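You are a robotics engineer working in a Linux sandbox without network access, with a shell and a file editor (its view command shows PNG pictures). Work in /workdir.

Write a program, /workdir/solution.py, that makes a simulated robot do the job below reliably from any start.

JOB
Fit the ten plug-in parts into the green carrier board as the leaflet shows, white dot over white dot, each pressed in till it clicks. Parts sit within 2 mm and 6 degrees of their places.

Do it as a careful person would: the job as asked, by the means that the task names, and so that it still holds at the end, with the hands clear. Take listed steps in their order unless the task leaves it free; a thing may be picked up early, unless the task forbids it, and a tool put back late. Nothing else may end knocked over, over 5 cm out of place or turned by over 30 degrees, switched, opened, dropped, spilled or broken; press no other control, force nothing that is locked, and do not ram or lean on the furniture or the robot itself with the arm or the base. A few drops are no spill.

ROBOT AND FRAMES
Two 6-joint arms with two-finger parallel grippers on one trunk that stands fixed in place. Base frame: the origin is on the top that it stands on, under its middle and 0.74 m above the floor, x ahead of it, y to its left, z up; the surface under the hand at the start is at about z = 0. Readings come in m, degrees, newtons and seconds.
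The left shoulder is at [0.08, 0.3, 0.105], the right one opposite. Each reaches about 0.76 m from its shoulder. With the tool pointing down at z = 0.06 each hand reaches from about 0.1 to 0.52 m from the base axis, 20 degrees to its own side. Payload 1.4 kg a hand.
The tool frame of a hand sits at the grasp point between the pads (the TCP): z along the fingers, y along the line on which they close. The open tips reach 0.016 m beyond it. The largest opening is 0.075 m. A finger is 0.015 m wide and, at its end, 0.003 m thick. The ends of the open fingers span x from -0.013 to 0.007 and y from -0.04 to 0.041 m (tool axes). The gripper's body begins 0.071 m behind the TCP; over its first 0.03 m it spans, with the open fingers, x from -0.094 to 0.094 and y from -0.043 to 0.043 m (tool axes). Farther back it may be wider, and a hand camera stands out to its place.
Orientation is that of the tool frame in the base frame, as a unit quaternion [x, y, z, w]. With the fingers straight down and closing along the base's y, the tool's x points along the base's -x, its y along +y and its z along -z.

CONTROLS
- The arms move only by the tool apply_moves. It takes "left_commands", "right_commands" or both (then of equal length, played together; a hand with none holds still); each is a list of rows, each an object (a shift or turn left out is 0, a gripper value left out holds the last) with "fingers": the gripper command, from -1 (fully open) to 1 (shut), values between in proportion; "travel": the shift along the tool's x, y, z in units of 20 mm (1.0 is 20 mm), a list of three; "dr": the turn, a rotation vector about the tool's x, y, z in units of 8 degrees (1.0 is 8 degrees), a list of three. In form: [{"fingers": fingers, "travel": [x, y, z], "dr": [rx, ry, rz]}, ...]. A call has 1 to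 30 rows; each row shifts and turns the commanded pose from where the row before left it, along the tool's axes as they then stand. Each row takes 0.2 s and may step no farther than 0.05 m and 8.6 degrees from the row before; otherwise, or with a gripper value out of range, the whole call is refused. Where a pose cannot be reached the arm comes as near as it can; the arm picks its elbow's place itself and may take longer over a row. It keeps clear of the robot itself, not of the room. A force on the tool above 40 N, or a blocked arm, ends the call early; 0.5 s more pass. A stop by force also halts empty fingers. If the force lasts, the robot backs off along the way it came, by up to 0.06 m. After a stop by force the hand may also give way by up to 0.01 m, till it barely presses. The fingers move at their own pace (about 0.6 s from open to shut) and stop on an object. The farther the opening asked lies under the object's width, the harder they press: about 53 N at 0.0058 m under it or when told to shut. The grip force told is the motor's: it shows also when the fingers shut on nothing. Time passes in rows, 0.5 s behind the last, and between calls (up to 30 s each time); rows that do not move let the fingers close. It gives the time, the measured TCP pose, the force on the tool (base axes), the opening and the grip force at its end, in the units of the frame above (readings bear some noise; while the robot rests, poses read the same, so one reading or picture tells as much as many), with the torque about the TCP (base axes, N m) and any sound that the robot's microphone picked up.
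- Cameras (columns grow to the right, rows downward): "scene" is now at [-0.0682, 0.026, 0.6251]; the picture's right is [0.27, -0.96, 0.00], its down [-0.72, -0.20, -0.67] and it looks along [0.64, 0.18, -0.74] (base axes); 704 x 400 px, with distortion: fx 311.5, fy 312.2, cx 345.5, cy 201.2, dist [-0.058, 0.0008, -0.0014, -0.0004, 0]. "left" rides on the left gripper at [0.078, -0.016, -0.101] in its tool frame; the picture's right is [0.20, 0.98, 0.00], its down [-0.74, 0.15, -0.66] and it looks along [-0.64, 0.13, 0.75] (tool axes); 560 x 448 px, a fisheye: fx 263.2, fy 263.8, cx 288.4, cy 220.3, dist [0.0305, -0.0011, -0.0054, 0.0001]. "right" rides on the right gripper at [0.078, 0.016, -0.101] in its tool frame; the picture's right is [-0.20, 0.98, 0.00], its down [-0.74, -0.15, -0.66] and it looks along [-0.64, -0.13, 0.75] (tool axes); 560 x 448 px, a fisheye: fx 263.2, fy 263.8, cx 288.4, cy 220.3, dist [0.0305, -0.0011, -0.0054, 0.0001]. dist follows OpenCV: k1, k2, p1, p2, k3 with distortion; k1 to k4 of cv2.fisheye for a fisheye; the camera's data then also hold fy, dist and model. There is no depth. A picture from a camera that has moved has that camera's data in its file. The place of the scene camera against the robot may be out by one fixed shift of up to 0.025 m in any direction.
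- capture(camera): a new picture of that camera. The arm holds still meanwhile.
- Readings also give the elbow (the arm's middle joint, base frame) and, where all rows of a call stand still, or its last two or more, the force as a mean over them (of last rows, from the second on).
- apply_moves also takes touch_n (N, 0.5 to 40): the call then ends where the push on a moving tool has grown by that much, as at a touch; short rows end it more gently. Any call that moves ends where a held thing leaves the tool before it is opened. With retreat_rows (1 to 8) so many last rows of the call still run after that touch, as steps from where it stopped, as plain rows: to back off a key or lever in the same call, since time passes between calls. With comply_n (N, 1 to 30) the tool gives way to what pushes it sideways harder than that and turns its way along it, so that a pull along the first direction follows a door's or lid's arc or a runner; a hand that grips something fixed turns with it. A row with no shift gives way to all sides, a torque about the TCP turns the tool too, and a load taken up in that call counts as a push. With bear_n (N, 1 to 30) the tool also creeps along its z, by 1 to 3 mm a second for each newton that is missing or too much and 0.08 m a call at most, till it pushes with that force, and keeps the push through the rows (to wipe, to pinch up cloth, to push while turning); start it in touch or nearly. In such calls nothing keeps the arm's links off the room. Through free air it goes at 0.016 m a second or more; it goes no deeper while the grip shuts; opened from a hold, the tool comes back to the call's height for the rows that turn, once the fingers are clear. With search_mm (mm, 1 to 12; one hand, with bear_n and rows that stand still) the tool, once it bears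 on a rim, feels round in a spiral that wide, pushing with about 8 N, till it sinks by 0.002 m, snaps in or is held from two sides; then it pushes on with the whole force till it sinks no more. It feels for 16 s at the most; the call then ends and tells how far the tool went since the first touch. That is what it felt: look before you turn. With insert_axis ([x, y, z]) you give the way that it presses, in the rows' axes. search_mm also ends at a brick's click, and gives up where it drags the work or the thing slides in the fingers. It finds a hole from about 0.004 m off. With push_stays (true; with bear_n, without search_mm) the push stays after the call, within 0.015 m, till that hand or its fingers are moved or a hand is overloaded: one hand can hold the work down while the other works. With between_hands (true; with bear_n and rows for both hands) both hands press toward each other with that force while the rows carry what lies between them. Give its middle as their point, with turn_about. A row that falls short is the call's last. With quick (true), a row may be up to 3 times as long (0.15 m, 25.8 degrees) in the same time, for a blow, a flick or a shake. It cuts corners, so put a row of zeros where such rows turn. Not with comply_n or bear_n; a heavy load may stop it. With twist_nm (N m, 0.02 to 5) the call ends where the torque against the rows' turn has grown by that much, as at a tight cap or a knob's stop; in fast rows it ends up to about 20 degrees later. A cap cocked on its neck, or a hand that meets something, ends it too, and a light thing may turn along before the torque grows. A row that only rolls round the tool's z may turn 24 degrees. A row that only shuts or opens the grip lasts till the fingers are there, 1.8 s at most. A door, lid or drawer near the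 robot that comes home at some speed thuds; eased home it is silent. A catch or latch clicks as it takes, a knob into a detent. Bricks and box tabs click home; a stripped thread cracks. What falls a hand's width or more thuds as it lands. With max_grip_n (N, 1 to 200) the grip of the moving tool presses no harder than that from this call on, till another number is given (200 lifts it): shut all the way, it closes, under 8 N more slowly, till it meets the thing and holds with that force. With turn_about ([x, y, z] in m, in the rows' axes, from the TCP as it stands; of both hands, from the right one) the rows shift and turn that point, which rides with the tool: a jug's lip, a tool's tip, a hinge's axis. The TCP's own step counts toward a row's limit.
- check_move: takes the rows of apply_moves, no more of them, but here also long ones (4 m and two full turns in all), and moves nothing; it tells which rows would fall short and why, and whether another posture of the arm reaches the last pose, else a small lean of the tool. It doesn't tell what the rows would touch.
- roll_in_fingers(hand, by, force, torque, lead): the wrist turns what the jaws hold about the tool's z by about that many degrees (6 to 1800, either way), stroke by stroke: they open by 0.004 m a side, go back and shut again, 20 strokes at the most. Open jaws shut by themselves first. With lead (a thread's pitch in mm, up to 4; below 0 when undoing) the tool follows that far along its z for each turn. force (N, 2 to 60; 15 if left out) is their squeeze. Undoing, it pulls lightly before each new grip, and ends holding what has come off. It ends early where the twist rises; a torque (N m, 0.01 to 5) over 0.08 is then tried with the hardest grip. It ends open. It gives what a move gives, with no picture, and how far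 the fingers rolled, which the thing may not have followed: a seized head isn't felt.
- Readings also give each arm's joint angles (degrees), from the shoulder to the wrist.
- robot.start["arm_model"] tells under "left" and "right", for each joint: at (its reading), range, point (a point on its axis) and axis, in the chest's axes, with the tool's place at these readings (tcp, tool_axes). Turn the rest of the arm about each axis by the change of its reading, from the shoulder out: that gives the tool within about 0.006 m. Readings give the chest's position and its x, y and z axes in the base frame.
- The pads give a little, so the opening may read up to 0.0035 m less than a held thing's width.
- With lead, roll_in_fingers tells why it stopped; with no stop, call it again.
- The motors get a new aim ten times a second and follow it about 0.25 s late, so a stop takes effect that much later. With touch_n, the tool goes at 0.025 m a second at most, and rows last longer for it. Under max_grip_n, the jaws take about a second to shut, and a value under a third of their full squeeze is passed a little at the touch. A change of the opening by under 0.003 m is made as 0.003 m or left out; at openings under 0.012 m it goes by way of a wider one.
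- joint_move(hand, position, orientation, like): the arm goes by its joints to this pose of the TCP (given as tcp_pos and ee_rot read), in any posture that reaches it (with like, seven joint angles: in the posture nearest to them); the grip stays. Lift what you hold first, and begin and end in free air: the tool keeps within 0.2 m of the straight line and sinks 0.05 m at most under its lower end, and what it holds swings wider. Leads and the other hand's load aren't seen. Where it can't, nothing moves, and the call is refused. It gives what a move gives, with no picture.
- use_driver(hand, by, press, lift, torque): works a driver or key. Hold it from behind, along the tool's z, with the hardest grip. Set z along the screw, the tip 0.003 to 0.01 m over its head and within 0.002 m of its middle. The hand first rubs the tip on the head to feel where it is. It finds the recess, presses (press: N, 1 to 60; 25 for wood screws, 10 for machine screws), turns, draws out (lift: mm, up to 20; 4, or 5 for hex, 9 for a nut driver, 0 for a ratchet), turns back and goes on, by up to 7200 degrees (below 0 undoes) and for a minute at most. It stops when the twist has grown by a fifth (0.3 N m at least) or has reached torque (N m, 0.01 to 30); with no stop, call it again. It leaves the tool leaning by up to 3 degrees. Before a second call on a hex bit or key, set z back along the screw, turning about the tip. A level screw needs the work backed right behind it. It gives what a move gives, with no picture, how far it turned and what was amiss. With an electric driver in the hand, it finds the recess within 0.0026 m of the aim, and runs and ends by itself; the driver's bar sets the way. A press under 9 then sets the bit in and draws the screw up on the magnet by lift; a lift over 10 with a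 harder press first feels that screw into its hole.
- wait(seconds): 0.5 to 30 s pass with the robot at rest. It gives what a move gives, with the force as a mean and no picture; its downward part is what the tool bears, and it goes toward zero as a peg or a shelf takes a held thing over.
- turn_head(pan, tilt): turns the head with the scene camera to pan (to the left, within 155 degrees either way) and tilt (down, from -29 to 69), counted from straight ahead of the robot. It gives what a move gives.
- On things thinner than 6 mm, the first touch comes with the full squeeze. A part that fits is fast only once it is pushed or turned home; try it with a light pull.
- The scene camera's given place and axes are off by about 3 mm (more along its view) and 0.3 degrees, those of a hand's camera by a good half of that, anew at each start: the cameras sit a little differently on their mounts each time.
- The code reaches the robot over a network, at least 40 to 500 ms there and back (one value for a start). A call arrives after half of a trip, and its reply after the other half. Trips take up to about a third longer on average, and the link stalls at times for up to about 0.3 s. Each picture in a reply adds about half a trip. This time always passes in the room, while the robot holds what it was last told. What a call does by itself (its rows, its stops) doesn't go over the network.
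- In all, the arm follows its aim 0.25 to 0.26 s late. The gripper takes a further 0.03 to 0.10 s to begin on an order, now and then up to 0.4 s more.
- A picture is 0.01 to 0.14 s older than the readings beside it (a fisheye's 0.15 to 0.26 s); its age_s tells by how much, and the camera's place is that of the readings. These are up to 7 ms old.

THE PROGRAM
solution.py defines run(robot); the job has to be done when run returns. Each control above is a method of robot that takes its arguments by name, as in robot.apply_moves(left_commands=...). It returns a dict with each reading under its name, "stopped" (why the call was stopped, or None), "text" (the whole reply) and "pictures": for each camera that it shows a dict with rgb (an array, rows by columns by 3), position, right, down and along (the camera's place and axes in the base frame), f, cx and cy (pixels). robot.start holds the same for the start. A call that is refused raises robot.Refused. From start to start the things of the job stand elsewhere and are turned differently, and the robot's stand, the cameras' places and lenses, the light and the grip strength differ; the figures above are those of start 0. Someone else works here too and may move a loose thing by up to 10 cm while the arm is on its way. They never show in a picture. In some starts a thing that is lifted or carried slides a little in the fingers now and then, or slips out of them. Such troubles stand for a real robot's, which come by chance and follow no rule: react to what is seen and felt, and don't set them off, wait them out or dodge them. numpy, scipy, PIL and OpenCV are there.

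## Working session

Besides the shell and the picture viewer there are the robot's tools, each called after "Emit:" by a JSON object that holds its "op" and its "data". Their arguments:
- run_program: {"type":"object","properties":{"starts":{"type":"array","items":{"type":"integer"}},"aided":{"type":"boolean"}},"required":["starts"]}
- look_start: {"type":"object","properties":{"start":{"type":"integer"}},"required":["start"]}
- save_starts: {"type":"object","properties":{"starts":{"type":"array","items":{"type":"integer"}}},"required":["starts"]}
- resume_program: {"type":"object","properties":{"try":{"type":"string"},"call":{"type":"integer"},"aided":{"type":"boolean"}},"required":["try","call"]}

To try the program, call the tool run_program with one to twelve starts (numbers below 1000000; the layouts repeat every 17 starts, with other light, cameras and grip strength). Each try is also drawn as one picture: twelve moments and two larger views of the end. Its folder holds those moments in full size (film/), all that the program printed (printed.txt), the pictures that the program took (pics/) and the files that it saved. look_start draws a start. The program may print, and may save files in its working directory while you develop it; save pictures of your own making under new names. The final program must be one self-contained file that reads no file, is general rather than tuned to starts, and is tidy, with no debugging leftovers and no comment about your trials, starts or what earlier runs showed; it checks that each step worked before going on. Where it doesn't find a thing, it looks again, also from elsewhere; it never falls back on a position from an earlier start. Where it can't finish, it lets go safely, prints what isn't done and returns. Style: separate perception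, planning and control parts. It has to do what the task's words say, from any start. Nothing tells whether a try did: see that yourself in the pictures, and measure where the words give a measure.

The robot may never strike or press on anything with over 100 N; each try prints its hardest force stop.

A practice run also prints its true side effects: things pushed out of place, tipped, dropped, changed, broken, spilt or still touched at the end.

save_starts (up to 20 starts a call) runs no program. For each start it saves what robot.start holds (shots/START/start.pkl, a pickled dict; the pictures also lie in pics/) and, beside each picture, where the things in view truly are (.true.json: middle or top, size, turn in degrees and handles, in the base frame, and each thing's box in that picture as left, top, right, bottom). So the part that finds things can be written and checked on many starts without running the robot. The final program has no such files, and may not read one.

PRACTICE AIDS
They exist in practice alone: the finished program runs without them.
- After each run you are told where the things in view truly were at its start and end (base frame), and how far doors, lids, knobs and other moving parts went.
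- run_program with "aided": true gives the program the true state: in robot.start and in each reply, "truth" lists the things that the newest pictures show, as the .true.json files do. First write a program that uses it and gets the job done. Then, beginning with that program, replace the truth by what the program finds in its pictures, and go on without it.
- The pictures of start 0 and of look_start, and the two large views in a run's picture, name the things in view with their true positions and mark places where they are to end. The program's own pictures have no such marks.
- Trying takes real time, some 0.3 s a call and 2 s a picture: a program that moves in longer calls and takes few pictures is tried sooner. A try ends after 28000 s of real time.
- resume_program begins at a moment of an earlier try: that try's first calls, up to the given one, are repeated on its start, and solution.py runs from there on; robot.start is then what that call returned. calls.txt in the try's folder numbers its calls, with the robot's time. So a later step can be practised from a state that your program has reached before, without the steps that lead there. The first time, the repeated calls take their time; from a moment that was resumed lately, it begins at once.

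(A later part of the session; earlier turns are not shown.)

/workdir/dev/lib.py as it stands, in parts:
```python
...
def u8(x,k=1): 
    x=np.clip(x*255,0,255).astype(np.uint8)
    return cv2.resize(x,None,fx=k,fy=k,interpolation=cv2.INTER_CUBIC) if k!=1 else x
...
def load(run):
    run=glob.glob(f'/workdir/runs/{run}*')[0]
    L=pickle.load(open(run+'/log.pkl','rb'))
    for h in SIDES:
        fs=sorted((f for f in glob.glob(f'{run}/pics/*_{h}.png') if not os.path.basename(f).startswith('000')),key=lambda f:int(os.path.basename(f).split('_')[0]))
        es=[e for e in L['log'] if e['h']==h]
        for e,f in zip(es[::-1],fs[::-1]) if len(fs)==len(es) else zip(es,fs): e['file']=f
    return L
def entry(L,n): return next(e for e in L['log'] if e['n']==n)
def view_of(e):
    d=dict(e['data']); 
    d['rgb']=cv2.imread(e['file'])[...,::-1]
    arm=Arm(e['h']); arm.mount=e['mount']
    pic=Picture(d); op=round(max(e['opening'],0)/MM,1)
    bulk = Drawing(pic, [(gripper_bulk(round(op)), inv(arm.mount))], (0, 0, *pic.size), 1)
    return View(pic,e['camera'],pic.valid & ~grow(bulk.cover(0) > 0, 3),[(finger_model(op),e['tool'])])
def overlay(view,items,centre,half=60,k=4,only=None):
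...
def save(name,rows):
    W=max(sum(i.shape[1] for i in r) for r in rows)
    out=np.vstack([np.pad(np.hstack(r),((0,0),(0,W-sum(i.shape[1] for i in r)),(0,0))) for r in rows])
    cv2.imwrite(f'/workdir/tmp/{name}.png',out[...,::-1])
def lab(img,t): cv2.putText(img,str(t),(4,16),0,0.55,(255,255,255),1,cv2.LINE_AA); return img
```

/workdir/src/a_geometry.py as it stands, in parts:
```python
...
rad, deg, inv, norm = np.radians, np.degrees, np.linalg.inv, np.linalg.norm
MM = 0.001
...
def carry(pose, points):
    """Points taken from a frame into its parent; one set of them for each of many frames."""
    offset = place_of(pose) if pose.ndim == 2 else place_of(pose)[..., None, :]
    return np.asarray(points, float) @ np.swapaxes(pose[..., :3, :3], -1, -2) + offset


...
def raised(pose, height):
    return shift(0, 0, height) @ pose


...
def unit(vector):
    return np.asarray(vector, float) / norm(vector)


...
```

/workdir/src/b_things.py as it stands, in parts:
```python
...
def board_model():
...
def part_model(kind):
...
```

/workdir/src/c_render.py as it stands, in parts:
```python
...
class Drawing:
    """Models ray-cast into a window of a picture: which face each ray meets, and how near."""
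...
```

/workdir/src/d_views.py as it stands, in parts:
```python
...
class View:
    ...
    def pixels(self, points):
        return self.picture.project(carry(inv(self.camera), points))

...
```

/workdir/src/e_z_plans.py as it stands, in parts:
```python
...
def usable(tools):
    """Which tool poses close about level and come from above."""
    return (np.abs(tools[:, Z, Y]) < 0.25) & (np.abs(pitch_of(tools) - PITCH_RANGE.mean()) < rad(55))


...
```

```bash
cd /workdir; grep -v "'bear_n': 1}\|calibrate\|mount\|plan " runs/015_start6/printed.txt | sed -e 's/the \(left\|right\) tool went since the first touch//' -e "s/'bear_n'/N/; s/'search_mm'/S/" | grep -v "{N: 5}" | cut -c1-190 | head -220
```

```text
[20 63s] set up [310.6  -9.5  18. ] y-90.0 [-20.2   9.   -7.3] [518.  -8.   0.] y0.0
[20 63s] scene [('driv', [383.0, 163.0]), ('sens', [259.0, 210.0]), ('rela', [229.0, -278.0]), ('buzz', [215.0, -218.0]), ('driv', [194.0, -150.0]), ('proc', [166.0, -15.0]), ('fuse', [136.0
[20 63s] scene [('driv', [383.0, 163.0]), ('sens', [259.0, 210.0]), ('rela', [229.0, -278.0]), ('buzz', [215.0, -218.0]), ('driv', [194.0, -150.0]), ('proc', [166.0, -15.0]), ('fuse', [136.0
[20 63s] ===== 0 driver [383.  162.9  10.3]
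[39 142s]    seen exactly driver 0.88 [374.7 168.9  -0.8] y-126.0 whole [('dri', 0.885, -126), ('dri', 0.635, 55)] | vs truth [-10.   5.  -2.] yaw -0 tilt 1/0
[42 153s]    seen exactly driver 0.80 [375.2 168.5   1. ] y-124.8 whole [('dri', 0.796, -125), ('dri', 0.657, 55)] | vs truth [-10.   5.   0.] yaw 1 tilt 1/0
[46 158s]    grasped w 14.10 off [-0.3 -0.1 -1.3 -0.  -0.3 -0.1]
[48 160s] in hand 0.89 [ 1.1 -0.   3.9]
[53 172s]    before [ 2.6  3.4  8.1  0.  -0.3 -0. ]
[55 174s]    landed b 0.77 p 0.63 [ 0.69 -0.  ] OFF [ 2.7  4.3 -0.9  0.3 -0.4  0.1] [0.365, 0.063, 0.034] 2
[55 174s] DEPTH -8.29
[58 181s] TRIAL driver [-0. -0.] 4
[62 188s]    before [-0.1  0.9  7.2  0.  -0.2  0.1]
[64 190s]    landed b 0.77 p 0.57 [ 0.19 -0.27] OFF [ 2.1 -0.6  6.4 -0.3 -0.4 -0.4] [0.361, 0.059, 0.035] 2
[65 210s]    call left 4 {N: 8, S: 4} [351.6  63.8  49.8] F [-3.2, 1.0, 11.3] w 14.10 : [-0.0005, 0.0, 0.0001]
[66 210s]    searched b 0.77 p 0.63 [-0.07 -0.13] OFF [ 2.2 -0.4  6.6  1.3 -0.8 -0.9] [0.361, 0.059, 0.035] 3
[69 217s] TRIAL driver [-0.62  1.9 ] 4
[73 224s]    before [ 0.7  4.1  8.   0.3 -0.5 -0.2]
[75 226s]    landed b 0.77 p 0.69 [ 0.86 -0.23] OFF [ 0.2  3.5  5.4 -0.7 -0.3 -0.4] [0.365, 0.061, 0.034] 2
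[76 246s]    call left 4 {N: 8, S: 4} [356.   65.7  48.6] F [-1.8, -0.5, 12.2] w 14.10 : [-0.0001, 0.0, -0.0004]
[77 246s]    searched b 0.78 p 0.70 [ 0.7  -0.34] OFF [ 0.2  4.3  5.6  1.6 -0.6 -0.8] [0.366, 0.061, 0.034] 4
[80 253s] TRIAL driver [1.92 0.57] 7
[84 260s]    before [ 4.   2.3  7.6  0.3 -0.6  0. ]
[86 262s]    landed b 0.80 p 0.61 [-0.1  -0.17] OFF [ 2.3  3.2  7.3  0.2 -0.6  0.1] [0.365, 0.059, 0.034] 2
[87 282s]    call left 4 {N: 8, S: 7} [355.9  66.1  50.2] F [-7.7, 2.9, 8.8] w 14.10 : [-0.0006, 0.0012, 0.0005]
[88 282s]    searched b 0.78 p 0.53 [ 0.01 -0.36] OFF [ 2.5  3.2  7.1  1.3 -3.  -0.3] [0.364, 0.059, 0.035] 4
[91 289s] TRIAL driver [2.98 0.35] 7
[95 296s]    before [ 3.6  2.9  7.6  0.2 -0.5  0.1]
[97 298s]    landed b 0.79 p 0.65 [-0.33  0.02] OFF [ 4.1  1.9  6.9 -0.2 -0.5 -0.1] [0.363, 0.057, 0.034] 2
[98 319s]    call left 4 {N: 8, S: 7} [355.   64.3  50.1] F [-6.9, 0.7, 8.6] w 14.10 : [-0.0003, 0.0012, 0.0005]
[99 319s]    searched b 0.78 p 0.55 [-0.31 -0.04] OFF [ 4.1  2.2  7.2  0.9 -2.7 -0.7] [0.363, 0.057, 0.035] 3
[102 326s] TRIAL driver [ 0. -0.] 7
[106 332s]    before [ 0.6  1.1  6.4  0.2 -0.4  0. ]
[108 335s]    landed b 0.77 p 0.60 [ 0.16 -0.05] OFF [ 1.5  0.1  6.  -0.4 -0.2 -0.2] [0.362, 0.06, 0.035] 2
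[109 355s]    call left 4 {N: 8, S: 7} [353.6  66.6  49.8] F [-7.7, 0.5, 9.6] w 14.10 : [0.0002, 0.0008, 0.0001]
[110 355s]    searched b 0.76 p 0.59 [0.27 0.09] OFF [ 2.1  0.3  5.3 -0.8 -2.  -1.1] [0.362, 0.06, 0.035] 2
[113 362s] TRIAL driver [2.98 0.32] 10
[117 368s]    before [ 4.8  2.7  6.9  0.2 -0.5  0.2]
[119 371s]    landed b 0.80 p 0.62 [-0.13  0.03] OFF [ 5.1  1.8  6.8  0.  -0.5 -0. ] [0.363, 0.056, 0.034] 2
[120 391s]    call left 4 {N: 8, S: 10} [355.8  62.6  49.6] F [-8.3, 2.7, 10.1] w 14.10 : [0.0003, 0.0008, 0.0001]
[121 391s]    searched b 0.78 p 0.70 [-0.39  0.01] OFF [ 5.2  2.1  6.6 -0.3 -2.1 -0.7] [0.363, 0.056, 0.035] 1
[124 398s] TRIAL driver [-0. -0.] 4
[128 404s]    before [-0.1  2.   7.6  0.3 -0.2  0.1]
[130 407s]    landed b 0.76 p 0.71 [ 0.44 -0.06] OFF [-0.2 -1.   0.7 -0.3 -0.1 -0.2] [0.361, 0.062, 0.03] 2
[133 414s] TRIAL driver [ 0.77 -1.85] 4
[137 420s]    before [ 1.9 -1.1  8.5  0.  -0.4  0.1]
[139 423s]    landed b 0.75 p 0.69 [ 0.48 -0.16] OFF [-0.  -1.   0.6 -0.7  0.  -0. ] [0.361, 0.062, 0.03] 2
[142 430s] TRIAL driver [-1.58 -1.23] 7
[146 436s]    before [-1.3  0.3  6.7  0.1 -0.2 -0. ]
[148 438s]    landed b 0.76 p 0.70 [ 0.29 -0.1 ] OFF [-1.5  1.4  5.  -1.1 -0.  -0.1] [0.363, 0.063, 0.034] 2
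[149 459s]    call left 4 {N: 8, S: 7} [353.3  67.   48.4] F [1.3, -3.9, 11.3] w 14.10 : [-0.0003, -0.0006, -0.001]
[150 459s]    searched b 0.76 p 0.76 [ 0.3  -0.26] OFF [-0.6  2.9  4.7  3.5 -0.9 -0.3] [0.364, 0.062, 0.033] 6
[153 465s] TRIAL driver [2.9  0.78] 7
[157 472s]    before [ 3.6  2.1  7.3  0.3 -0.3 -0.2]
[159 474s]    landed b 0.78 p 0.67 [ 0.37 -0.15] OFF [ 2.   3.   6.3 -0.2 -0.2 -0.1] [0.365, 0.059, 0.035] 2
[160 494s]    call left 4 {N: 8, S: 7} [355.8  66.2  50.1] F [-6.7, 1.1, 8.4] w 14.10 : [-0.0004, 0.0012, 0.0005]
[161 494s]    searched b 0.77 p 0.63 [ 0.56 -0.18] OFF [ 2.4  3.2  6.3  0.8 -2.9 -0.8] [0.364, 0.06, 0.035] 3
[164 501s] TRIAL driver [ 0. -0.] 7
[168 508s]    before [ 1.2  1.3  8.   0.2 -0.3  0.2]
[170 510s]    landed b 0.77 p 0.63 [0.26 0.09] OFF [ 1.5  0.4  6.  -0.9  0.2 -0.2] [0.362, 0.06, 0.035] 2
[171 530s]    call left 4 {N: 8, S: 7} [354.5  66.7  49.5] F [-7.5, 1.5, 10.0] w 14.10 : [0.0004, 0.0008, -0.0001]
[172 530s]    searched b 0.76 p 0.64 [0.3 0.1] OFF [ 2.   0.8  5.  -1.1 -1.6 -1. ] [0.362, 0.06, 0.035] 1
[175 537s] TRIAL driver [3.   0.06] 10
[179 544s]    before [ 4.1  2.   8.2  0.2 -0.4 -0. ]
[181 546s]    landed b 0.79 p 0.64 [-0.34  0.09] OFF [ 4.   0.8  6.8 -0.3 -0.4 -0. ] [0.362, 0.057, 0.035] 2
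[182 566s]    call left 4 {N: 8, S: 10} [354.8  64.   49.4] F [-7.8, 1.4, 10.1] w 14.10 : [0.0005, 0.0008, 0.0001]
[183 566s]    searched b 0.78 p 0.60 [0.09 0.13] OFF [ 4.3  1.2  6.  -0.6 -2.  -0.7] [0.363, 0.057, 0.035] 1
[190 580s]    before [ 1.4  1.3  6.1  0.1 -0.4  0. ]
[192 582s]    landed b 0.77 p 0.69 [0.54 0.1 ] OFF [ 2.3  1.1  5.7 -0.8 -0.3 -0.4] [0.362, 0.059, 0.035] 2
[193 602s]    call left 4 {N: 28, S: 6} [353.6  66.   49.8] F [-6.3, 0.7, 8.6] w 14.10 : [-0.0006, 0.0011, 0.0004]
[194 606s]    call left 12 {N: 28} [352.3  67.   46. ] F [-2.1, -3.9, 25.8] w 14.10 
[195 606s]    pressed b 0.76 p 0.73 [ 0.64 -0.12] OFF [ 2.7  1.3  5.6  1.3 -3.3 -1.2] [0.362, 0.059, 0.035] 3
[202 619s]    before [ 0.2  1.9  7.5  0.4  0.1 -0.2]
[204 621s]    landed b 0.76 p 0.61 [ 0.65 -0.24] OFF [ 0.4 -0.7  0.1 -0.5  0.2 -0.5] [0.361, 0.061, 0.03] 3
[205 629s]    call left 4 {N: 28, S: 6} [350.7  65.5  44.5] F [-0.1, -0.6, 1.4] w 14.10 : [-0.0006, 0.0002, -0.0012] | heard: snap | stopped in row 4 (left hand): it sank and bears again, or
[206 629s]    pressed b 0.75 p 0.60 [ 0.95 -0.16] OFF [ 0.4 -1.  -1.3  0.4  0.  -0.5] [0.361, 0.062, 0.028] 3
[209 636s] ===== 4 processor [166.2 -15.    6.2]
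[212 642s]    seen exactly processor 0.82 [163.1 -14.1   2.3] y-165.0 whole [('pro', 0.82, -165)] | vs truth [-8.  1.  2.] yaw 0 tilt 1/0
[216 647s]    grasped w 25.00 off [-0.3  0.3 -1.3 -0.1  0.  -0. ]
[218 648s] in hand 0.81 [-0.4 -0.4  1.5]
[223 660s]    before [ 4.8  5.2  9.5  0.5 -0.4 -0. ]
[225 663s]    landed b 0.77 p 0.84 [-0.51  0.2 ] OFF [ 4.8  5.9  3.8  0.3 -1.2 -0.1] [0.321, 0.045, 0.031] 1
[225 663s] DEPTH -2.86
[228 670s] TRIAL processor [0. 0.] 4
[232 677s]    before [ 0.1  1.9  5.5 -0.1 -0.2  0.1]
[234 679s]    landed b 0.76 p 0.85 [-0.15  0.28] OFF [0.8 1.8 6.6 0.3 0.1 0. ] [0.317, 0.047, 0.031] 0
[235 700s]    call left 4 {N: 8, S: 4} [308.5  52.4  41. ] F [-0.3, -1.5, 10.8] w 25.00 : [-0.0001, -0.0001, -0.0008]
[236 700s]    searched b 0.75 p 0.83 [-0.19  0.26] OFF [ 0.8  2.1  5.7  1.7 -0.1 -0.7] [0.318, 0.047, 0.03] 2
[239 707s] TRIAL processor [-1.81 -0.85] 4
[243 714s]    before [ 0.4 -0.3  6.1 -0.1 -0.3  0.1]
[245 716s]    landed b 0.75 p 0.83 [-0.03  0.19] OFF [ 0.2 -0.5  4.4 -0.2 -0.1  0.1] [0.315, 0.048, 0.029] 1
[246 731s]    call left 4 {N: 8, S: 4} [305.8  53.8  37.3] F [0.2, 0.5, -0.6] w 25.00 : [-0.0003, 0.0001, -0.001] | heard: snap | stopped in row 4 (left hand): it sank and bears again, or is
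[247 731s]    searched b 0.73 p 0.87 [-0.1   0.13] OFF [ 0.5 -0.6  0.4  0.8 -1.  -0.1] [0.315, 0.048, 0.025] 1
[249 737s]    call left 4 {} [307.2  51.7  56.3] F [2.3, -0.5, -2.5] w 25.00 heard: pop
[250 738s] TRIAL processor [1.7  1.05] 7
[254 744s]    before [ 3.4  2.5  7.  -0.  -0.4  0.1]
[256 747s]    landed b 0.77 p 0.89 [-0.16  0.26] OFF [ 1.9  2.8  6.3 -0.3 -0.4  0.3] [0.318, 0.046, 0.031] 1
[257 767s]    call left 4 {N: 8, S: 7} [309.3  47.4  41.4] F [4.5, -2.6, 12.6] w 25.00 : [0.0013, -0.0019, -0.0005]
[258 767s]    searched b 0.80 p 0.84 [-0.44  0.28] OFF [3.4 4.4 5.6 0.9 0.2 0.5] [0.32, 0.045, 0.031] 1
[261 775s] TRIAL processor [2.53 1.61] 7
[265 781s]    before [ 4.3  3.2  6.9  0.3 -0.6 -0. ]
[267 784s]    landed b 0.79 p 0.85 [-0.55  0.31] OFF [ 3.3  3.1  5.9 -0.2 -0.8 -0.2] [0.319, 0.045, 0.031] 1
[268 804s]    call left 4 {N: 8, S: 7} [309.2  48.1  41.2] F [4.1, -2.3, 12.3] w 25.00 : [0.0014, 0.0003, -0.0004]
[269 804s]    searched b 0.78 p 0.82 [-0.35  0.31] OFF [ 2.9  5.8  5.8  4.4 -0.7  0.4] [0.321, 0.045, 0.031] 3
[272 811s] TRIAL processor [-0. -0.] 7
[276 818s]    before [ 2.1  1.9  9.2  0.3 -0.6  0. ]
[278 821s]    landed b 0.75 p 0.85 [-0.28  0.45] OFF [ 0.7  1.9  5.7  0.5 -0.3  0. ] [0.317, 0.048, 0.031] 1
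[279 841s]    call left 4 {N: 8, S: 7} [308.5  52.4  40. ] F [1.5, -3.2, 10.6] w 25.00 : [0.0002, -0.0004, -0.0011]
[280 841s]    searched b 0.75 p 0.85 [-0.53  0.42] OFF [ 1.4  3.1  4.7  4.1 -1.7 -0.2] [0.318, 0.047, 0.03] 3
[283 848s] TRIAL processor [-2.62  1.45] 10
[287 855s]    before [-1.4  2.2  5.6 -0.1 -0.1 -0.2]
[289 858s]    landed b 0.75 p 0.80 [-0.4   0.42] OFF [-1.6  1.8  6.  -0.1  0.2 -0.2] [0.317, 0.05, 0.032] 2
[290 878s]    call left 4 {N: 8, S: 10} [308.4  54.3  39.8] F [0.4, -4.6, 11.1] w 25.00 : [0.0, -0.0009, -0.0018]
[291 878s]    searched b 0.73 p 0.82 [-0.2  0.5] OFF [-0.2  2.9  4.5  3.7 -1.5 -0.2] [0.318, 0.049, 0.03] 3
[294 885s] TRIAL processor [ 0. -0.] 4
[298 892s]    before [ 0.6  1.2  6.   0.3 -0.2  0.1]
[300 894s]    landed b 0.75 p 0.84 [-0.36  0.34] OFF [ 0.8  0.   4.6  0.   0.2 -0.1] [0.316, 0.047, 0.03] 2
[301 903s]    call left 4 {N: 8, S: 4} [306.2  53.5  36.1] F [-0.4, -0.2, 0.1] w 25.00 : [-0.0003, 0.0004, -0.0053] | heard: snap | stopped in row 4 (left hand): it sank and bears again, or 
[302 903s]    searched b 0.74 p 0.83 [-0.19  0.18] OFF [ 0.3 -0.6 -0.6 -0.3  0.5 -0.2] [0.315, 0.048, 0.025] 0
[304 909s]    call left 4 {} [309.6  50.4  60.8] F [0.2, -0.9, -2.5] w 25.00 heard: pop
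[305 910s] TRIAL processor [0.68 1.88] 4
[309 917s]    before [ 2.5  3.5  6.7  0.2 -0.4 -0.2]
[311 919s]    landed b 0.77 p 0.82 [-0.61  0.39] OFF [ 2.3  4.   5.  -0.  -0.8 -0.2] [0.32, 0.046, 0.031] 1
[312 940s]    call left 4 {N: 8, S: 4} [309.9  49.6  40.1] F [-0.2, 1.1, 10.0] w 25.00 : [0.0003, -0.0001, -0.0007]
[313 940s]    searched b 0.75 p 0.83 [-0.73  0.4 ] OFF [ 2.6  4.8  4.3  1.8 -1.4 -0.5] [0.32, 0.046, 0.031] 1
[316 947s] TRIAL processor [ 1.97 -0.36] 7
[320 954s]    before [ 2.4  1.4  8.1  0.  -0.2  0.2]
[322 957s]    landed b 0.75 p 0.85 [-0.49  0.51] OFF [ 0.9  1.5  5.3 -0.1  0.1  0.2] [0.317, 0.047, 0.031] 2
[323 977s]    call left 4 {N: 8, S: 7} [307.8  49.5  39.7] F [2.5, 2.1, 10.4] w 25.00 : [0.0012, -0.0007, -0.0008]
[324 977s]    searched b 0.78 p 0.85 [-0.71  0.48] OFF [1.4 3.6 4.3 3.  0.  0.5] [0.319, 0.047, 0.031] 2
[327 984s] TRIAL processor [-2.36 -1.85] 7
[331 992s]    before [ 0.6  0.6  9.4  0.5 -0.6 -0.1]
[333 994s]    landed b 0.74 p 0.74 [-0.22  0.41] OFF [-0.3  0.1  3.5  0.1 -0.  -0.1] [0.316, 0.049, 0.03] 1
[336 1001s] TRIAL processor [0. 0.] 7
[340 1008s]    before [ 1.1  1.6  6.8  0.2 -0.3  0.1]
[342 1010s]    landed b 0.75 p 0.83 [-0.56  0.5 ] OFF [ 1.2  2.4  4.7  0.5 -0.2  0.2] [0.318, 0.047, 0.031] 1
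[343 1031s]    call left 4 {N: 8, S: 7} [308.3  49.1  40.2] F [4.1, -4.4, 11.7] w 25.00 : [0.0006, -0.0013, 0.0]
[344 1031s]    searched b 0.77 p 0.85 [-0.85  0.48] OFF [ 2.7  3.7  4.6  2.6 -1.2  0. ] [0.319, 0.046, 0.031] 2
[347 1038s] TRIAL processor [-2.94 -0.59] 10
[351 1045s]    before [-1.6 -0.3  7.2 -0.  -0.3  0.1]
[353 1047s]    landed b 0.74 p 0.81 [-1.05  0.32] OFF [-2.1 -0.7  5.2 -0.3  0.3 -0. ] [0.315, 0.05, 0.031] 2
[354 1067s]    call left 4 {N: 8, S: 10} [304.8  53.1  35.5] F [-3.0, 3.3, -1.7] w 25.00 : [-0.0002, -0.0025, -0.0067] | heard: snap | stopped in row 4 (left hand): it sank and bears again, 
[355 1067s]    searched b 0.74 p 0.77 [-0.22  0.39] OFF [ 0.3 -0.5 -1.3  1.   0.1  0.3] [0.315, 0.048, 0.025] 0
[357 1073s]    call left 4 {} [309.7  48.3  60. ] F [2.5, -2.4, -1.5] w 25.00 heard: pop
[362 1081s]    before [ 3.2  0.7  8.4  0.2 -0.7 -0.4]
[364 1083s]    landed b 0.75 p 0.79 [-0.93  0.49] OFF [ 3.1  2.1  4.7  0.1 -1.2 -0.4] [0.318, 0.045, 0.031] 1
[365 1104s]    call left 4 {N: 28, S: 6} [308.3  48.6  39.9] F [2.6, -4.3, 11.4] w 25.00 : [0.0008, -0.0006, -0.0004]
[366 1107s]    call left 12 {N: 28} [306.5  49.6  36.1] F [1.1, -0.7, 25.5] w 25.00 
[367 1107s]    pressed b 0.77 p 0.81 [-1.3   0.42] OFF [ 4.4  4.4  4.3  6.  -3.5  0.1] [0.319, 0.044, 0.031] 4
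[374 1122s]    before [ 1.2  1.   5.  -0.1 -0.3 -0. ]
[376 1124s]    landed b 0.74 p 0.76 [-0.34  0.63] OFF [ 0.2  0.9  5.1 -0.2  0.1 -0.1] [0.316, 0.048, 0.032] 4
[377 1131s]    call left 4 {N: 28, S: 6} [306.   53.8  34.7] F [0.7, -1.5, 1.0] w 25.00 : [-0.0013, -0.0001, -0.0072] | heard: snap | stopped in row 4 (left hand): it sank and bears again, o
[378 1131s]    pressed b 0.72 p 0.79 [-0.93  0.54] OFF [ 0.5 -0.5 -2.1  0.5 -0.5 -0.3] [0.315, 0.048, 0.025] 0
[381 1139s] ===== 9 buzzer [ 215.4 -217.9    8.5]
[387 1158s]    seen exactly buzzer 0.97 [ 216.2 -218.7   -3.7] y65.9 whole [('buz', 0.967, 66), ('buz', 0.831, -129), ('buz', 0.827, 51), ('buz', 0.617, 135), ('buz', 0.614, -45)] | vs truth
[387 1158s]    seen buzzer 0.81 [  35.2 -461.     9. ] y-165.0   | vs truth [-188. -233.    0.] yaw -5 tilt 90/0
[391 1164s]    grasped w 16.30 off [ 1.3  0.  -0.9  0.  -0.1 -0.4]
[393 1165s] in hand 0.96 [-0.6 -0.4  1.7]
[398 1174s]    before [ 2.9  2.2  4.6 -0.1 -0.   0.1]
[400 1177s]    landed b 0.92 p 0.55 [ 0.83 -0.42] OFF [ 3.   1.5  1.5 -0.2 -0.2  0. ] [0.266, -0.064, 0.032] 0
[400 1177s] DEPTH -5.58
[403 1182s] TRIAL buzzer [ 0. -0.] 4
[407 1186s]    before [ 0.5 -0.8  7.1 -0.  -0.1 -0.1]
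[409 1188s]    landed b 0.92 p 0.90 [0.97 0.03] OFF [ 0.2 -0.4  1.6 -0.1 -0.2 -0.1] [0.271, -0.068, 0.028] 0
[412 1193s] TRIAL buzzer [-0.85  1.81] 4
[416 1198s]    before [-0.1 -0.6  7.3 -0.6 -0.2  0. ]
[418 1200s]    landed b 0.92 p 0.91 [0.9  0.01] OFF [ 0.1 -0.3  1.6 -0.6 -0.2  0.1] [0.271, -0.068, 0.028] 0
[421 1205s] TRIAL buzzer [-0.94 -1.76] 7
[425 1210s]    before [ 0.6 -2.   6.4 -0.1 -0.3 -0.1]
[427 1212s]    landed b 0.92 p 0.90 [0.98 0.01] OFF [ 0.2 -0.4  1.5  0.2 -0.4 -0.3] [0.271, -0.068, 0.028] 1
[430 1217s] TRIAL buzzer [ 2.   -2.23] 7
[434 1221s]    before [ 3.2 -4.4  6.1 -0.  -0.1 -0.2]
[436 1224s]    landed b 0.93 p 0.87 [0.39 0.15] OFF [ 3.3 -3.8  6.3 -0.1 -0.  -0.1] [0.275, -0.065, 0.032] 0
[437 1242s]    call right 4 {N: 8, S: 7} [272.3 -62.7  44.2] F [1.5, 5.4, 12.8] w 16.30 : [0.0006, 0.001, 0.0003]
[438 1242s]    searched b 0.94 p 0.83 [0.34 0.19] OFF [ 5.1 -3.3  6.8  3.3 -2.5  0.1] [0.275, -0.063, 0.033] 4
[441 1247s] TRIAL buzzer [ 0. -0.] 7
[445 1252s]    before [ 1.1 -1.5  7.  -0.3 -0.3 -0.1]
[447 1254s]    landed b 0.92 p 0.89 [ 0.99 -0.26] OFF [ 0.7 -0.6  4.9 -0.3 -0.2  0.1] [0.271, -0.067, 0.031] 0
[448 1272s]    call right 4 {N: 8, S: 7} [268.  -65.8  39.5] F [-2.5, -1.0, 10.3] w 16.30 : [0.0002, 0.0001, -0.0029]
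[449 1272s]    searched b 0.92 p 0.91 [ 0.89 -0.07] OFF [0.3 0.  1.9 1.3 0.7 0.8] [0.271, -0.068, 0.028] 2
[452 1277s] TRIAL buzzer [2.98 0.37] 10
[456 1282s]    before [ 3.5 -1.8  7.5 -0.3 -0.3  0.1]
[458 1284s]    landed b 0.92 p 0.89 [ 0.5  -0.53] OFF [ 2.9 -0.1  6.2 -0.2 -0.   0.1] [0.271, -0.065, 0.032] 0
[459 1302s]    call right 4 {N: 8, S: 10} [268.4 -63.8  44. ] F [1.7, 4.2, 12.1] w 16.30 : [0.0007, 0.0001, 0.0]
[460 1302s]    searched b 0.93 p 0.91 [ 0.44 -0.4 ] OFF [ 3.5  0.   6.3  2.3 -1.7  0.7] [0.271, -0.065, 0.032] 3
[463 1307s] TRIAL buzzer [ 0. -0.] 4
[467 1312s]    before [ 0.8 -0.9  6.4 -0.2 -0.1 -0.2]
[469 1314s]    landed b 0.92 p 0.92 [0.8  0.09] OFF [ 0.  -0.1  1.6 -0.2 -0.2 -0.3] [0.271, -0.068, 0.028] 0
[472 1319s] TRIAL buzzer [1.98 0.29] 4
[476 1323s]    before [ 2.4 -1.4  7.2 -0.1 -0.1  0. ]
[478 1326s]    landed b 0.92 p 0.92 [ 0.72 -0.36] OFF [ 1.9 -1.1  6.1 -0.2 -0.1  0. ] [0.272, -0.066, 0.032] 0
[479 1344s]    call right 4 {N: 8, S: 4} [267.1 -62.8  43.9] F [1.8, 1.5, 12.7] w 16.30 : [0.0, 0.0006, 0.0]
[480 1344s]    searched b 0.93 p 0.93 [ 0.47 -0.35] OFF [ 2.7 -0.9  6.2  0.3 -0.7  0.1] [0.272, -0.066, 0.032] 1
[483 1349s] TRIAL buzzer [1.97 0.37] 7
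[487 1353s]    before [ 3.2 -1.8  5.8 -0.  -0.  -0.1]
[489 1356s]    landed b 0.92 p 0.92 [ 0.33 -0.07] OFF [ 3.3 -1.6  6.2 -0.1 -0.1 -0.1] [0.273, -0.065, 0.032] 0
[490 1374s]    call right 4 {N: 8, S: 7} [270.3 -63.7  44.1] F [2.5, 5.1, 11.7] w 16.30 : [0.0008, 0.0, 0.0002]
[491 1374s]    searched b 0.93 p 0.88 [0.22 0.04] OFF [ 4.3 -1.5  6.4  2.6 -2.6  0.1] [0.273, -0.064, 0.032] 4
[494 1379s] TRIAL buzzer [-2.99  0.24] 7
[498 1383s]    before [-1.3 -1.7  7.3 -0.2 -0.3 -0.2]
[500 1386s]    landed b 0.92 p 0.92 [0.81 0.03] OFF [-0.2 -0.1  1.6 -0.2 -0.8 -0.2] [0.271, -0.068, 0.028] 1
[503 1390s] TRIAL buzzer [-0. -0.] 7
[507 1395s]    before [ 1.5 -2.6  7.2 -0.1 -0.3 -0.3]
[509 1397s]    landed b 0.93 p 0.92 [ 0.62 -0.06] OFF [ 1.1 -1.9  6.  -0.2 -0.2 -0.3] [0.273, -0.067, 0.032] 0
[510 1410s]    call right 4 {N: 8, S: 7} [266.6 -66.9  40.9] F [-0.6, 0.3, -0.3] w 16.30 : [-0.0014, -0.0017, -0.004] | stopped in row 4 (right hand): the force on the tool passed its limit 
[511 1410s]    searched b 0.92 p 0.92 [0.72 0.13] OFF [ 0.   0.3  2.   1.7 -1.9 -0.4] [0.271, -0.068, 0.028] 2
[514 1415s] TRIAL buzzer [2.69 1.32] 10
[518 1420s]    before [ 3.8 -0.2  7.   0.   0.1 -0.2]
[520 1422s]    landed b 0.92 p 0.88 [ 0.25 -0.42] OFF [ 3.8 -0.   6.1 -0.1  0.1 -0.2] [0.271, -0.064, 0.032] 0
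[521 1440s]    call right 4 {N: 8, S: 10} [268.5 -63.   43.8] F [0.0, 3.8, 12.0] w 16.30 : [0.0008, 0.0, 0.0]
[522 1440s]    searched b 0.93 p 0.90 [ 0.21 -0.04] OFF [ 4.5  0.   6.2  2.3 -1.8  0. ] [0.271, -0.064, 0.032] 3
[529 1450s]    before [ 0.6 -2.7  6.8 -0.2 -0.1 -0.3]
[531 1452s]    landed b 0.93 p 0.93 [ 0.55 -0.19] OFF [ 1.5 -1.9  6.  -0.3 -0.2 -0.2] [0.273, -0.067, 0.032] 0
[532 1470s]    call right 4 {N: 28, S: 6} [270.4 -65.4  43.8] F [-0.3, 4.8, 11.9] w 16.30 : [0.0007, 0.0003, 0.0001]
[533 1473s]    call right 12 {N: 28} [270.  -66.1  41.6] F [0.4, 1.0, 26.4] w 16.30 
[534 1473s]    pressed b 0.93 p 0.92 [0.34 0.05] OFF [ 2.6 -1.9  6.2  2.6 -4.1 -0.6] [0.273, -0.066, 0.032] 4
[541 1483s]    before [ 2.2 -1.6  6.5 -0.2 -0.1 -0.2]
[543 1485s]    landed b 0.92 p 0.89 [ 0.84 -0.19] OFF [ 0.7 -0.3  4.6 -0.1  0.2 -0.2] [0.271, -0.067, 0.031] 1
[544 1504s]    call right 4 {N: 28, S: 6} [268.1 -66.8  39.5] F [1.2, 2.7, 12.4] w 16.30 : [0.0006, -0.0002, 0.0002]
[545 1507s]    call right 12 {N: 28} [267.3 -67.7  37.1] F [1.3, 2.3, 28.1] w 16.30 
```

```bash
cd /workdir; cat > dev/t21.py <<'E'
from lib import *
from scipy.special import erf
L=load('015')
def profile(img,p0,p1):
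    # refine line by gradient centroid then gather
    p0=np.array(p0,float); p1=np.array(p1,float)
    for it in range(3):
        d=unit(p1-p0); n=np.array([-d[1],d[0]])
        ts=np.linspace(0,norm(p1-p0),40); ss=np.arange(-6,6.1,.25)
        P=p0+ts[:,None,None]*d+ss[None,:,None]*n
        v=cv2.remap(img,P.astype(np.float32),None,cv2.INTER_CUBIC)
        g=np.diff(v,axis=1)**2; c=(g*(ss[1:]-.125)).sum(1)/g.sum(1)
        k=np.polyfit(ts,c,1); p1=p1+n*np.polyval(k,ts[-1]); p0=p0+n*k[1]
    d=unit(p1-p0); n=np.array([-d[1],d[0]])
    yy,xx=np.mgrid[:img.shape[0],:img.shape[1]]; Q=np.stack([xx,yy],-1)-p0
    t=Q@d; s=Q@n; m=(t>0)&(t<norm(p1-p0))&(abs(s)<6)
    return s[m],img[m]
for n in (48,218,393):
    e=entry(L,n); v=view_of(e); op=e['opening']/MM
    for side in (-1,1):
        a=v.pixels(carry(e['tool'],np.array([7.1,side*(op/2+2.5),14])*MM)); b=v.pixels(carry(e['tool'],np.array([6.3,side*(op/2+7),-8])*MM))
        s,y=profile(v.picture.rgb[...,0].copy(),a,b)
        out=[]
        for g in (1,1.5,2.2):
            f=lambda p:(p[0]**g+(p[1]**g-p[0]**g)*(.5+.5*erf((s-p[2])/p[3]/2**.5)))**(1/g)-y
            r=least_squares(f,[y[s<-4].mean(),y[s>4].mean(),0,1]); out.append(f"g{g}: rms {np.sqrt(np.mean(r.fun**2))*255:.2f} at {r.x[2]:.2f} sig {r.x[3]:.2f}")
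        print(n,e['h'],side,' | '.join(out))
        print('   ',np.array([y[abs(s-k)<.35].mean() for k in np.arange(-5,5.1,.67)])*255//1)
E
python dev/t21.py
```

```text
48 left -1 g1: rms 7.94 at -0.04 sig 1.52 | g1.5: rms 7.96 at 0.24 sig 1.48 | g2.2: rms 8.00 at 0.59 sig 1.41
    [ 36.  37.  39.  41.  46.  55.  67.  85. 107. 125. 137. 145. 149. 150. 150. 150.]
48 left 1 g1: rms 18.06 at -0.08 sig 1.17 | g1.5: rms 18.05 at -0.26 sig 1.15 | g2.2: rms 18.05 at -0.50 sig 1.12
    [111. 115. 112. 112. 110. 104.  97.  81.  65.  49.  40.  36.  36.  35.  37.  38.]
218 left -1 g1: rms 8.36 at 0.04 sig 1.20 | g1.5: rms 8.35 at 0.23 sig 1.18 | g2.2: rms 8.35 at 0.47 sig 1.14
    [30. 31. 30. 31. 32. 36. 42. 56. 69. 81. 88. 93. 92. 94. 94. 95.]
218 left 1 g1: rms 5.48 at -0.03 sig 1.19 | g1.5: rms 5.48 at -0.28 sig 1.15 | g2.2: rms 5.48 at -0.57 sig 1.09
    [144. 144. 144. 143. 141. 133. 119.  98.  72.  51.  37.  32.  31.  30.  30.  29.]
393 right -1 g1: rms 26.28 at -0.22 sig 0.80 | g1.5: rms 26.28 at -0.12 sig 0.79 | g2.2: rms 26.28 at 0.00 sig 0.77
    [40. 40. 40. 40. 40. 42. 50. 64. 76. 92. 90. 93. 89. 92. 90. 94.]
393 right 1 g1: rms 4.87 at -0.03 sig 0.72 | g1.5: rms 4.87 at -0.13 sig 0.71 | g2.2: rms 4.86 at -0.26 sig 0.69
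    [116. 115. 117. 115. 118. 114. 109.  88.  65.  46.  40.  39.  42.  41.  42.  41.]
```

```bash
cd /workdir; cat > dev/t22.py <<'E'
from lib import *
L=load('015'); rows=[[],[]]
for n0,n1,dz,kind in ((48,206,0,'driver'),(218,247,0,'processor'),(393,409,1.5,'buzzer')):
    e0,e1=entry(L,n0),entry(L,n1)
    seat=raised(e1['seat'],dz*MM); held=inv(e1['tool'])@seat
    for e in (e0,e1):
        v=view_of(e); pose=e['tool']@held
        items=[(part_model(kind),pose)]+v.props+[(board_model(),e.get('board',e['wboard']))]
        a,b=overlay(v,items,carry(pose,part_model(kind).middle),42 if kind!='processor' else 70,10 if kind!='processor' else 6,2)
        rows[e is e1].append(lab(b,e['n']))
save('ov',rows)
E
python dev/t22.py
```

```text
(no output)
```

View /workdir/tmp/ov.png

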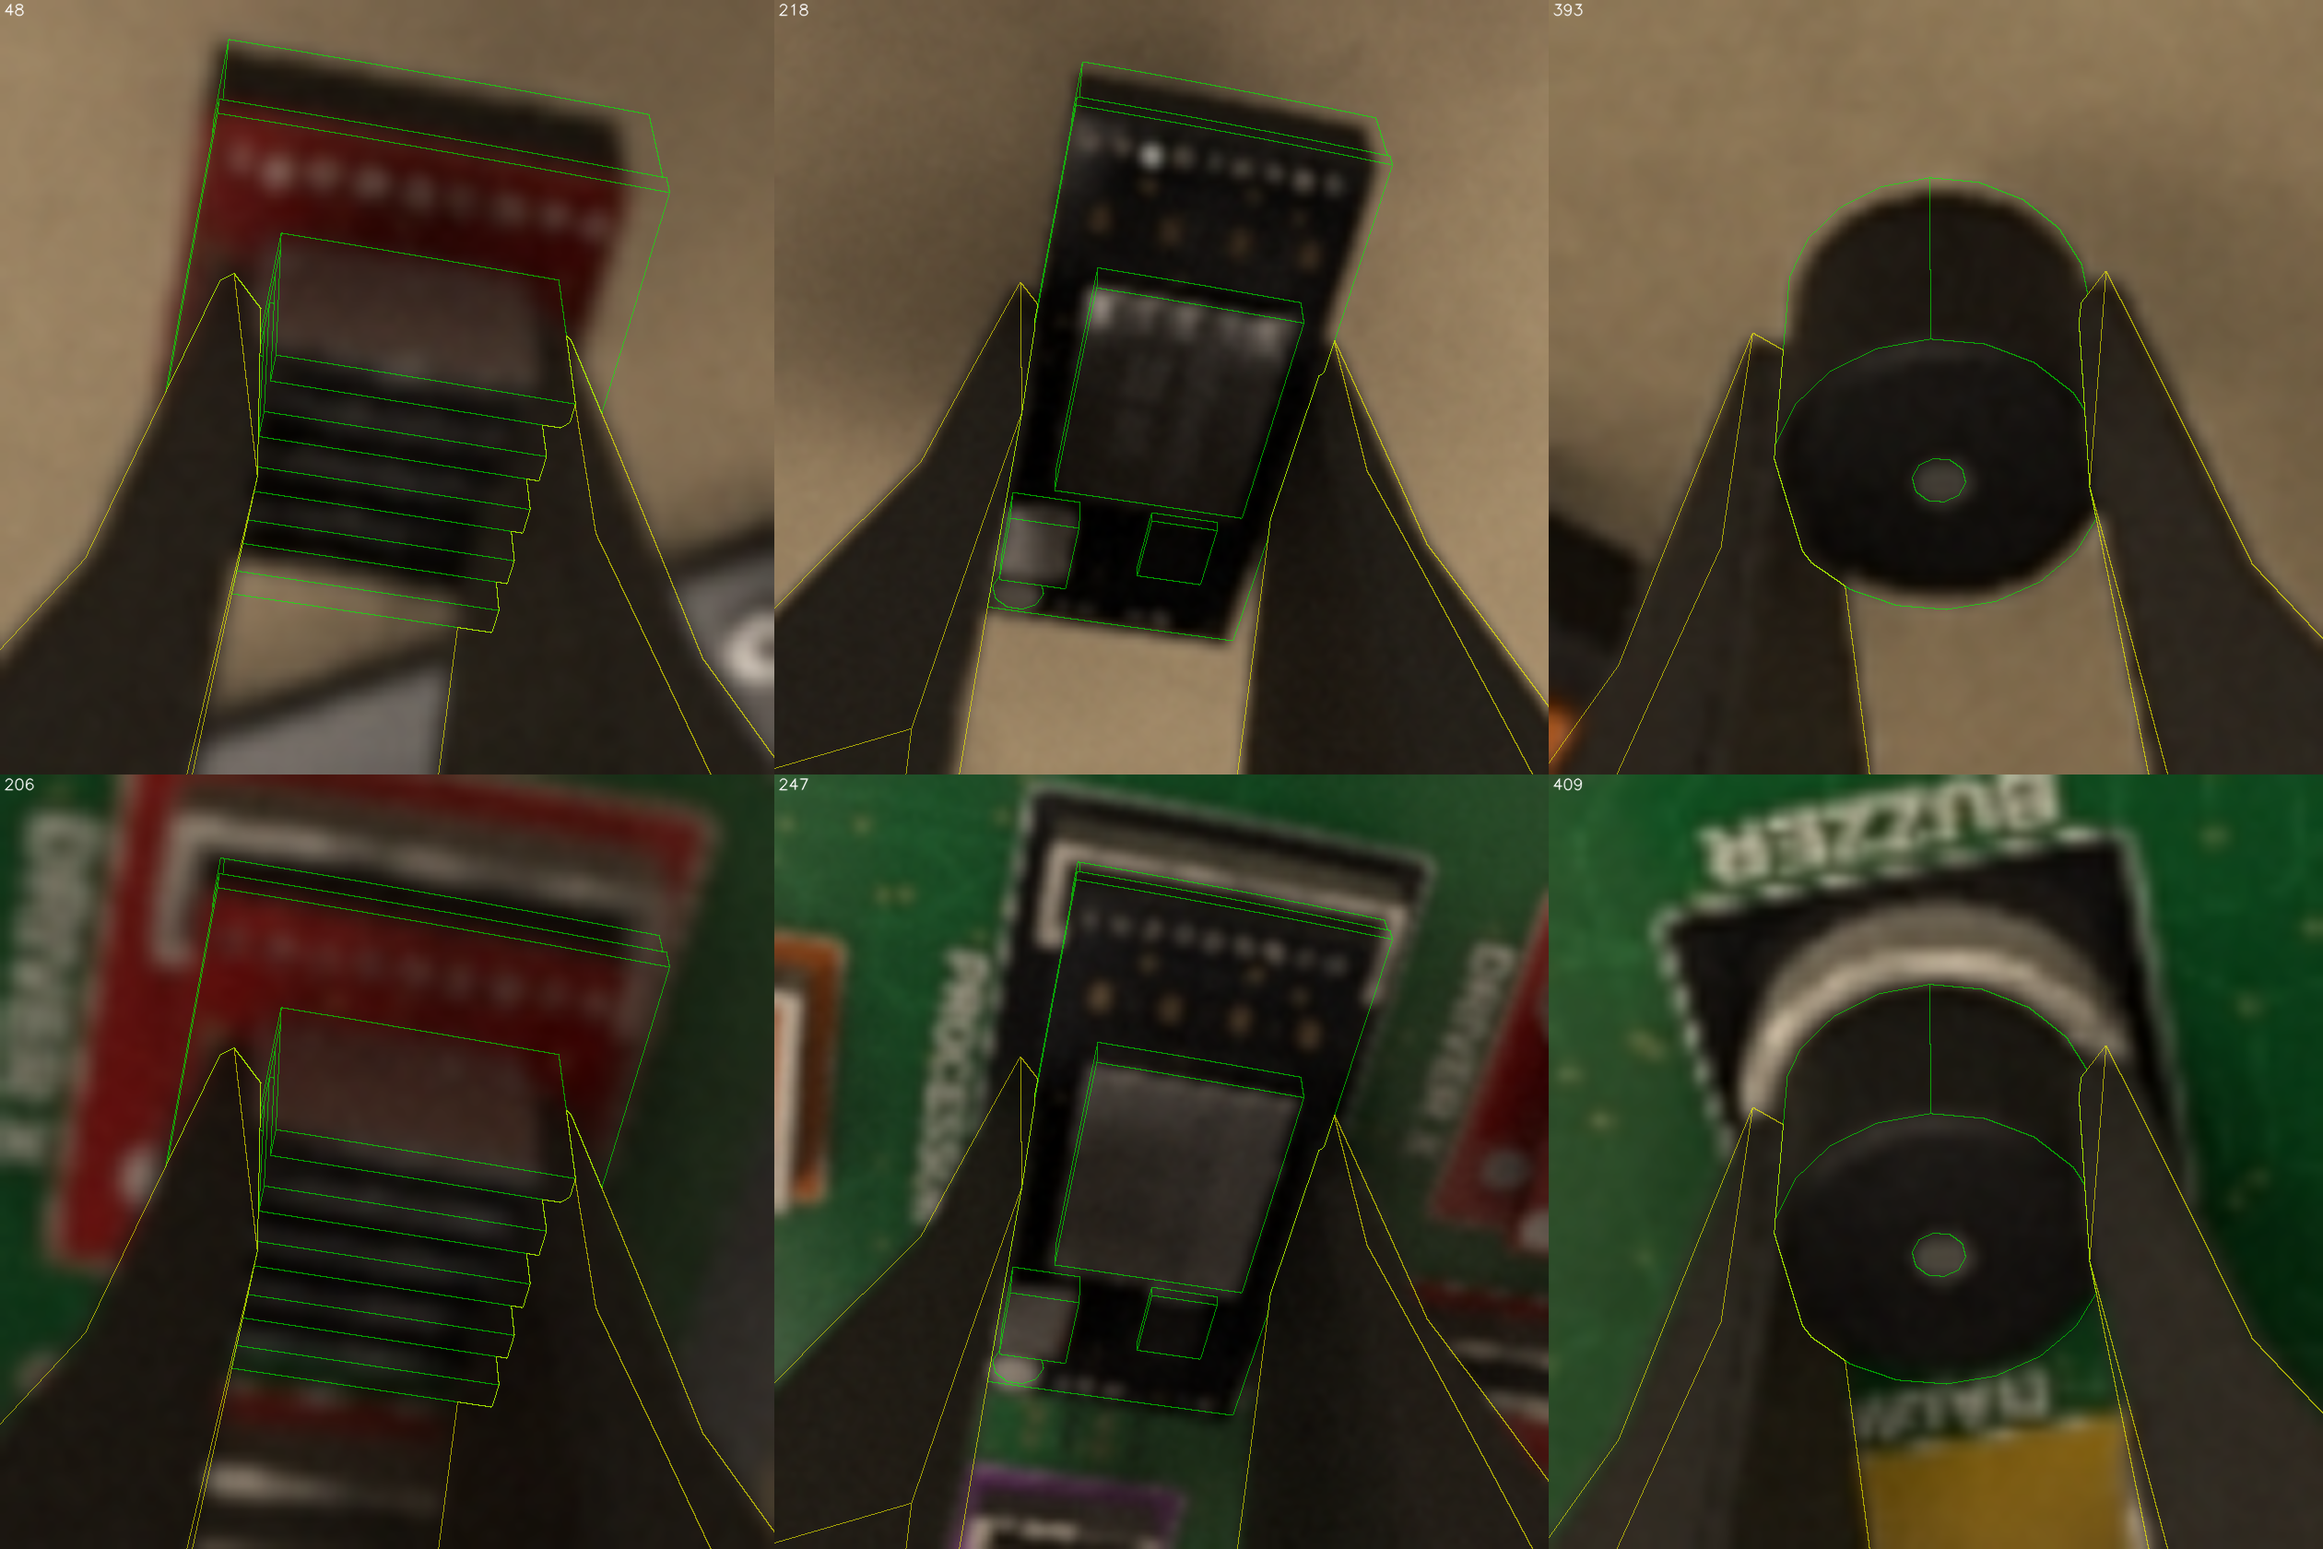

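```bash
cd /workdir; cat > dev/t23.py <<'E'
from lib import *
L=load(sys.argv[1]); rows=[]
for n in map(int,sys.argv[2:]):
    e=entry(L,n); v=view_of(e)
    items=[(board_model(),e['board']),(part_model(e['kind']),e['pose'])]+v.props
    w=(0,0,560,448); k=3
    img=u8(v.picture.rgb,k).copy()
    d=Drawing(v.picture,[(m,inv(v.camera)@p) for m,p in items],w,k)
    g=np.where(d.owner[d.face]==0,d.face,0); ed=np.zeros(g.shape,bool); ed[1:]|=g[1:]!=g[:-1]; ed[:,1:]|=g[:,1:]!=g[:,:-1]
    img[ed]=(255,0,255); img[~cv2.resize(v.usable.astype(np.uint8),None,fx=k,fy=k).astype(bool)]//=2
    rows.append(img)
save('ov',[rows])
E
python dev/t23.py 015 206
```

```text
(no output)
```

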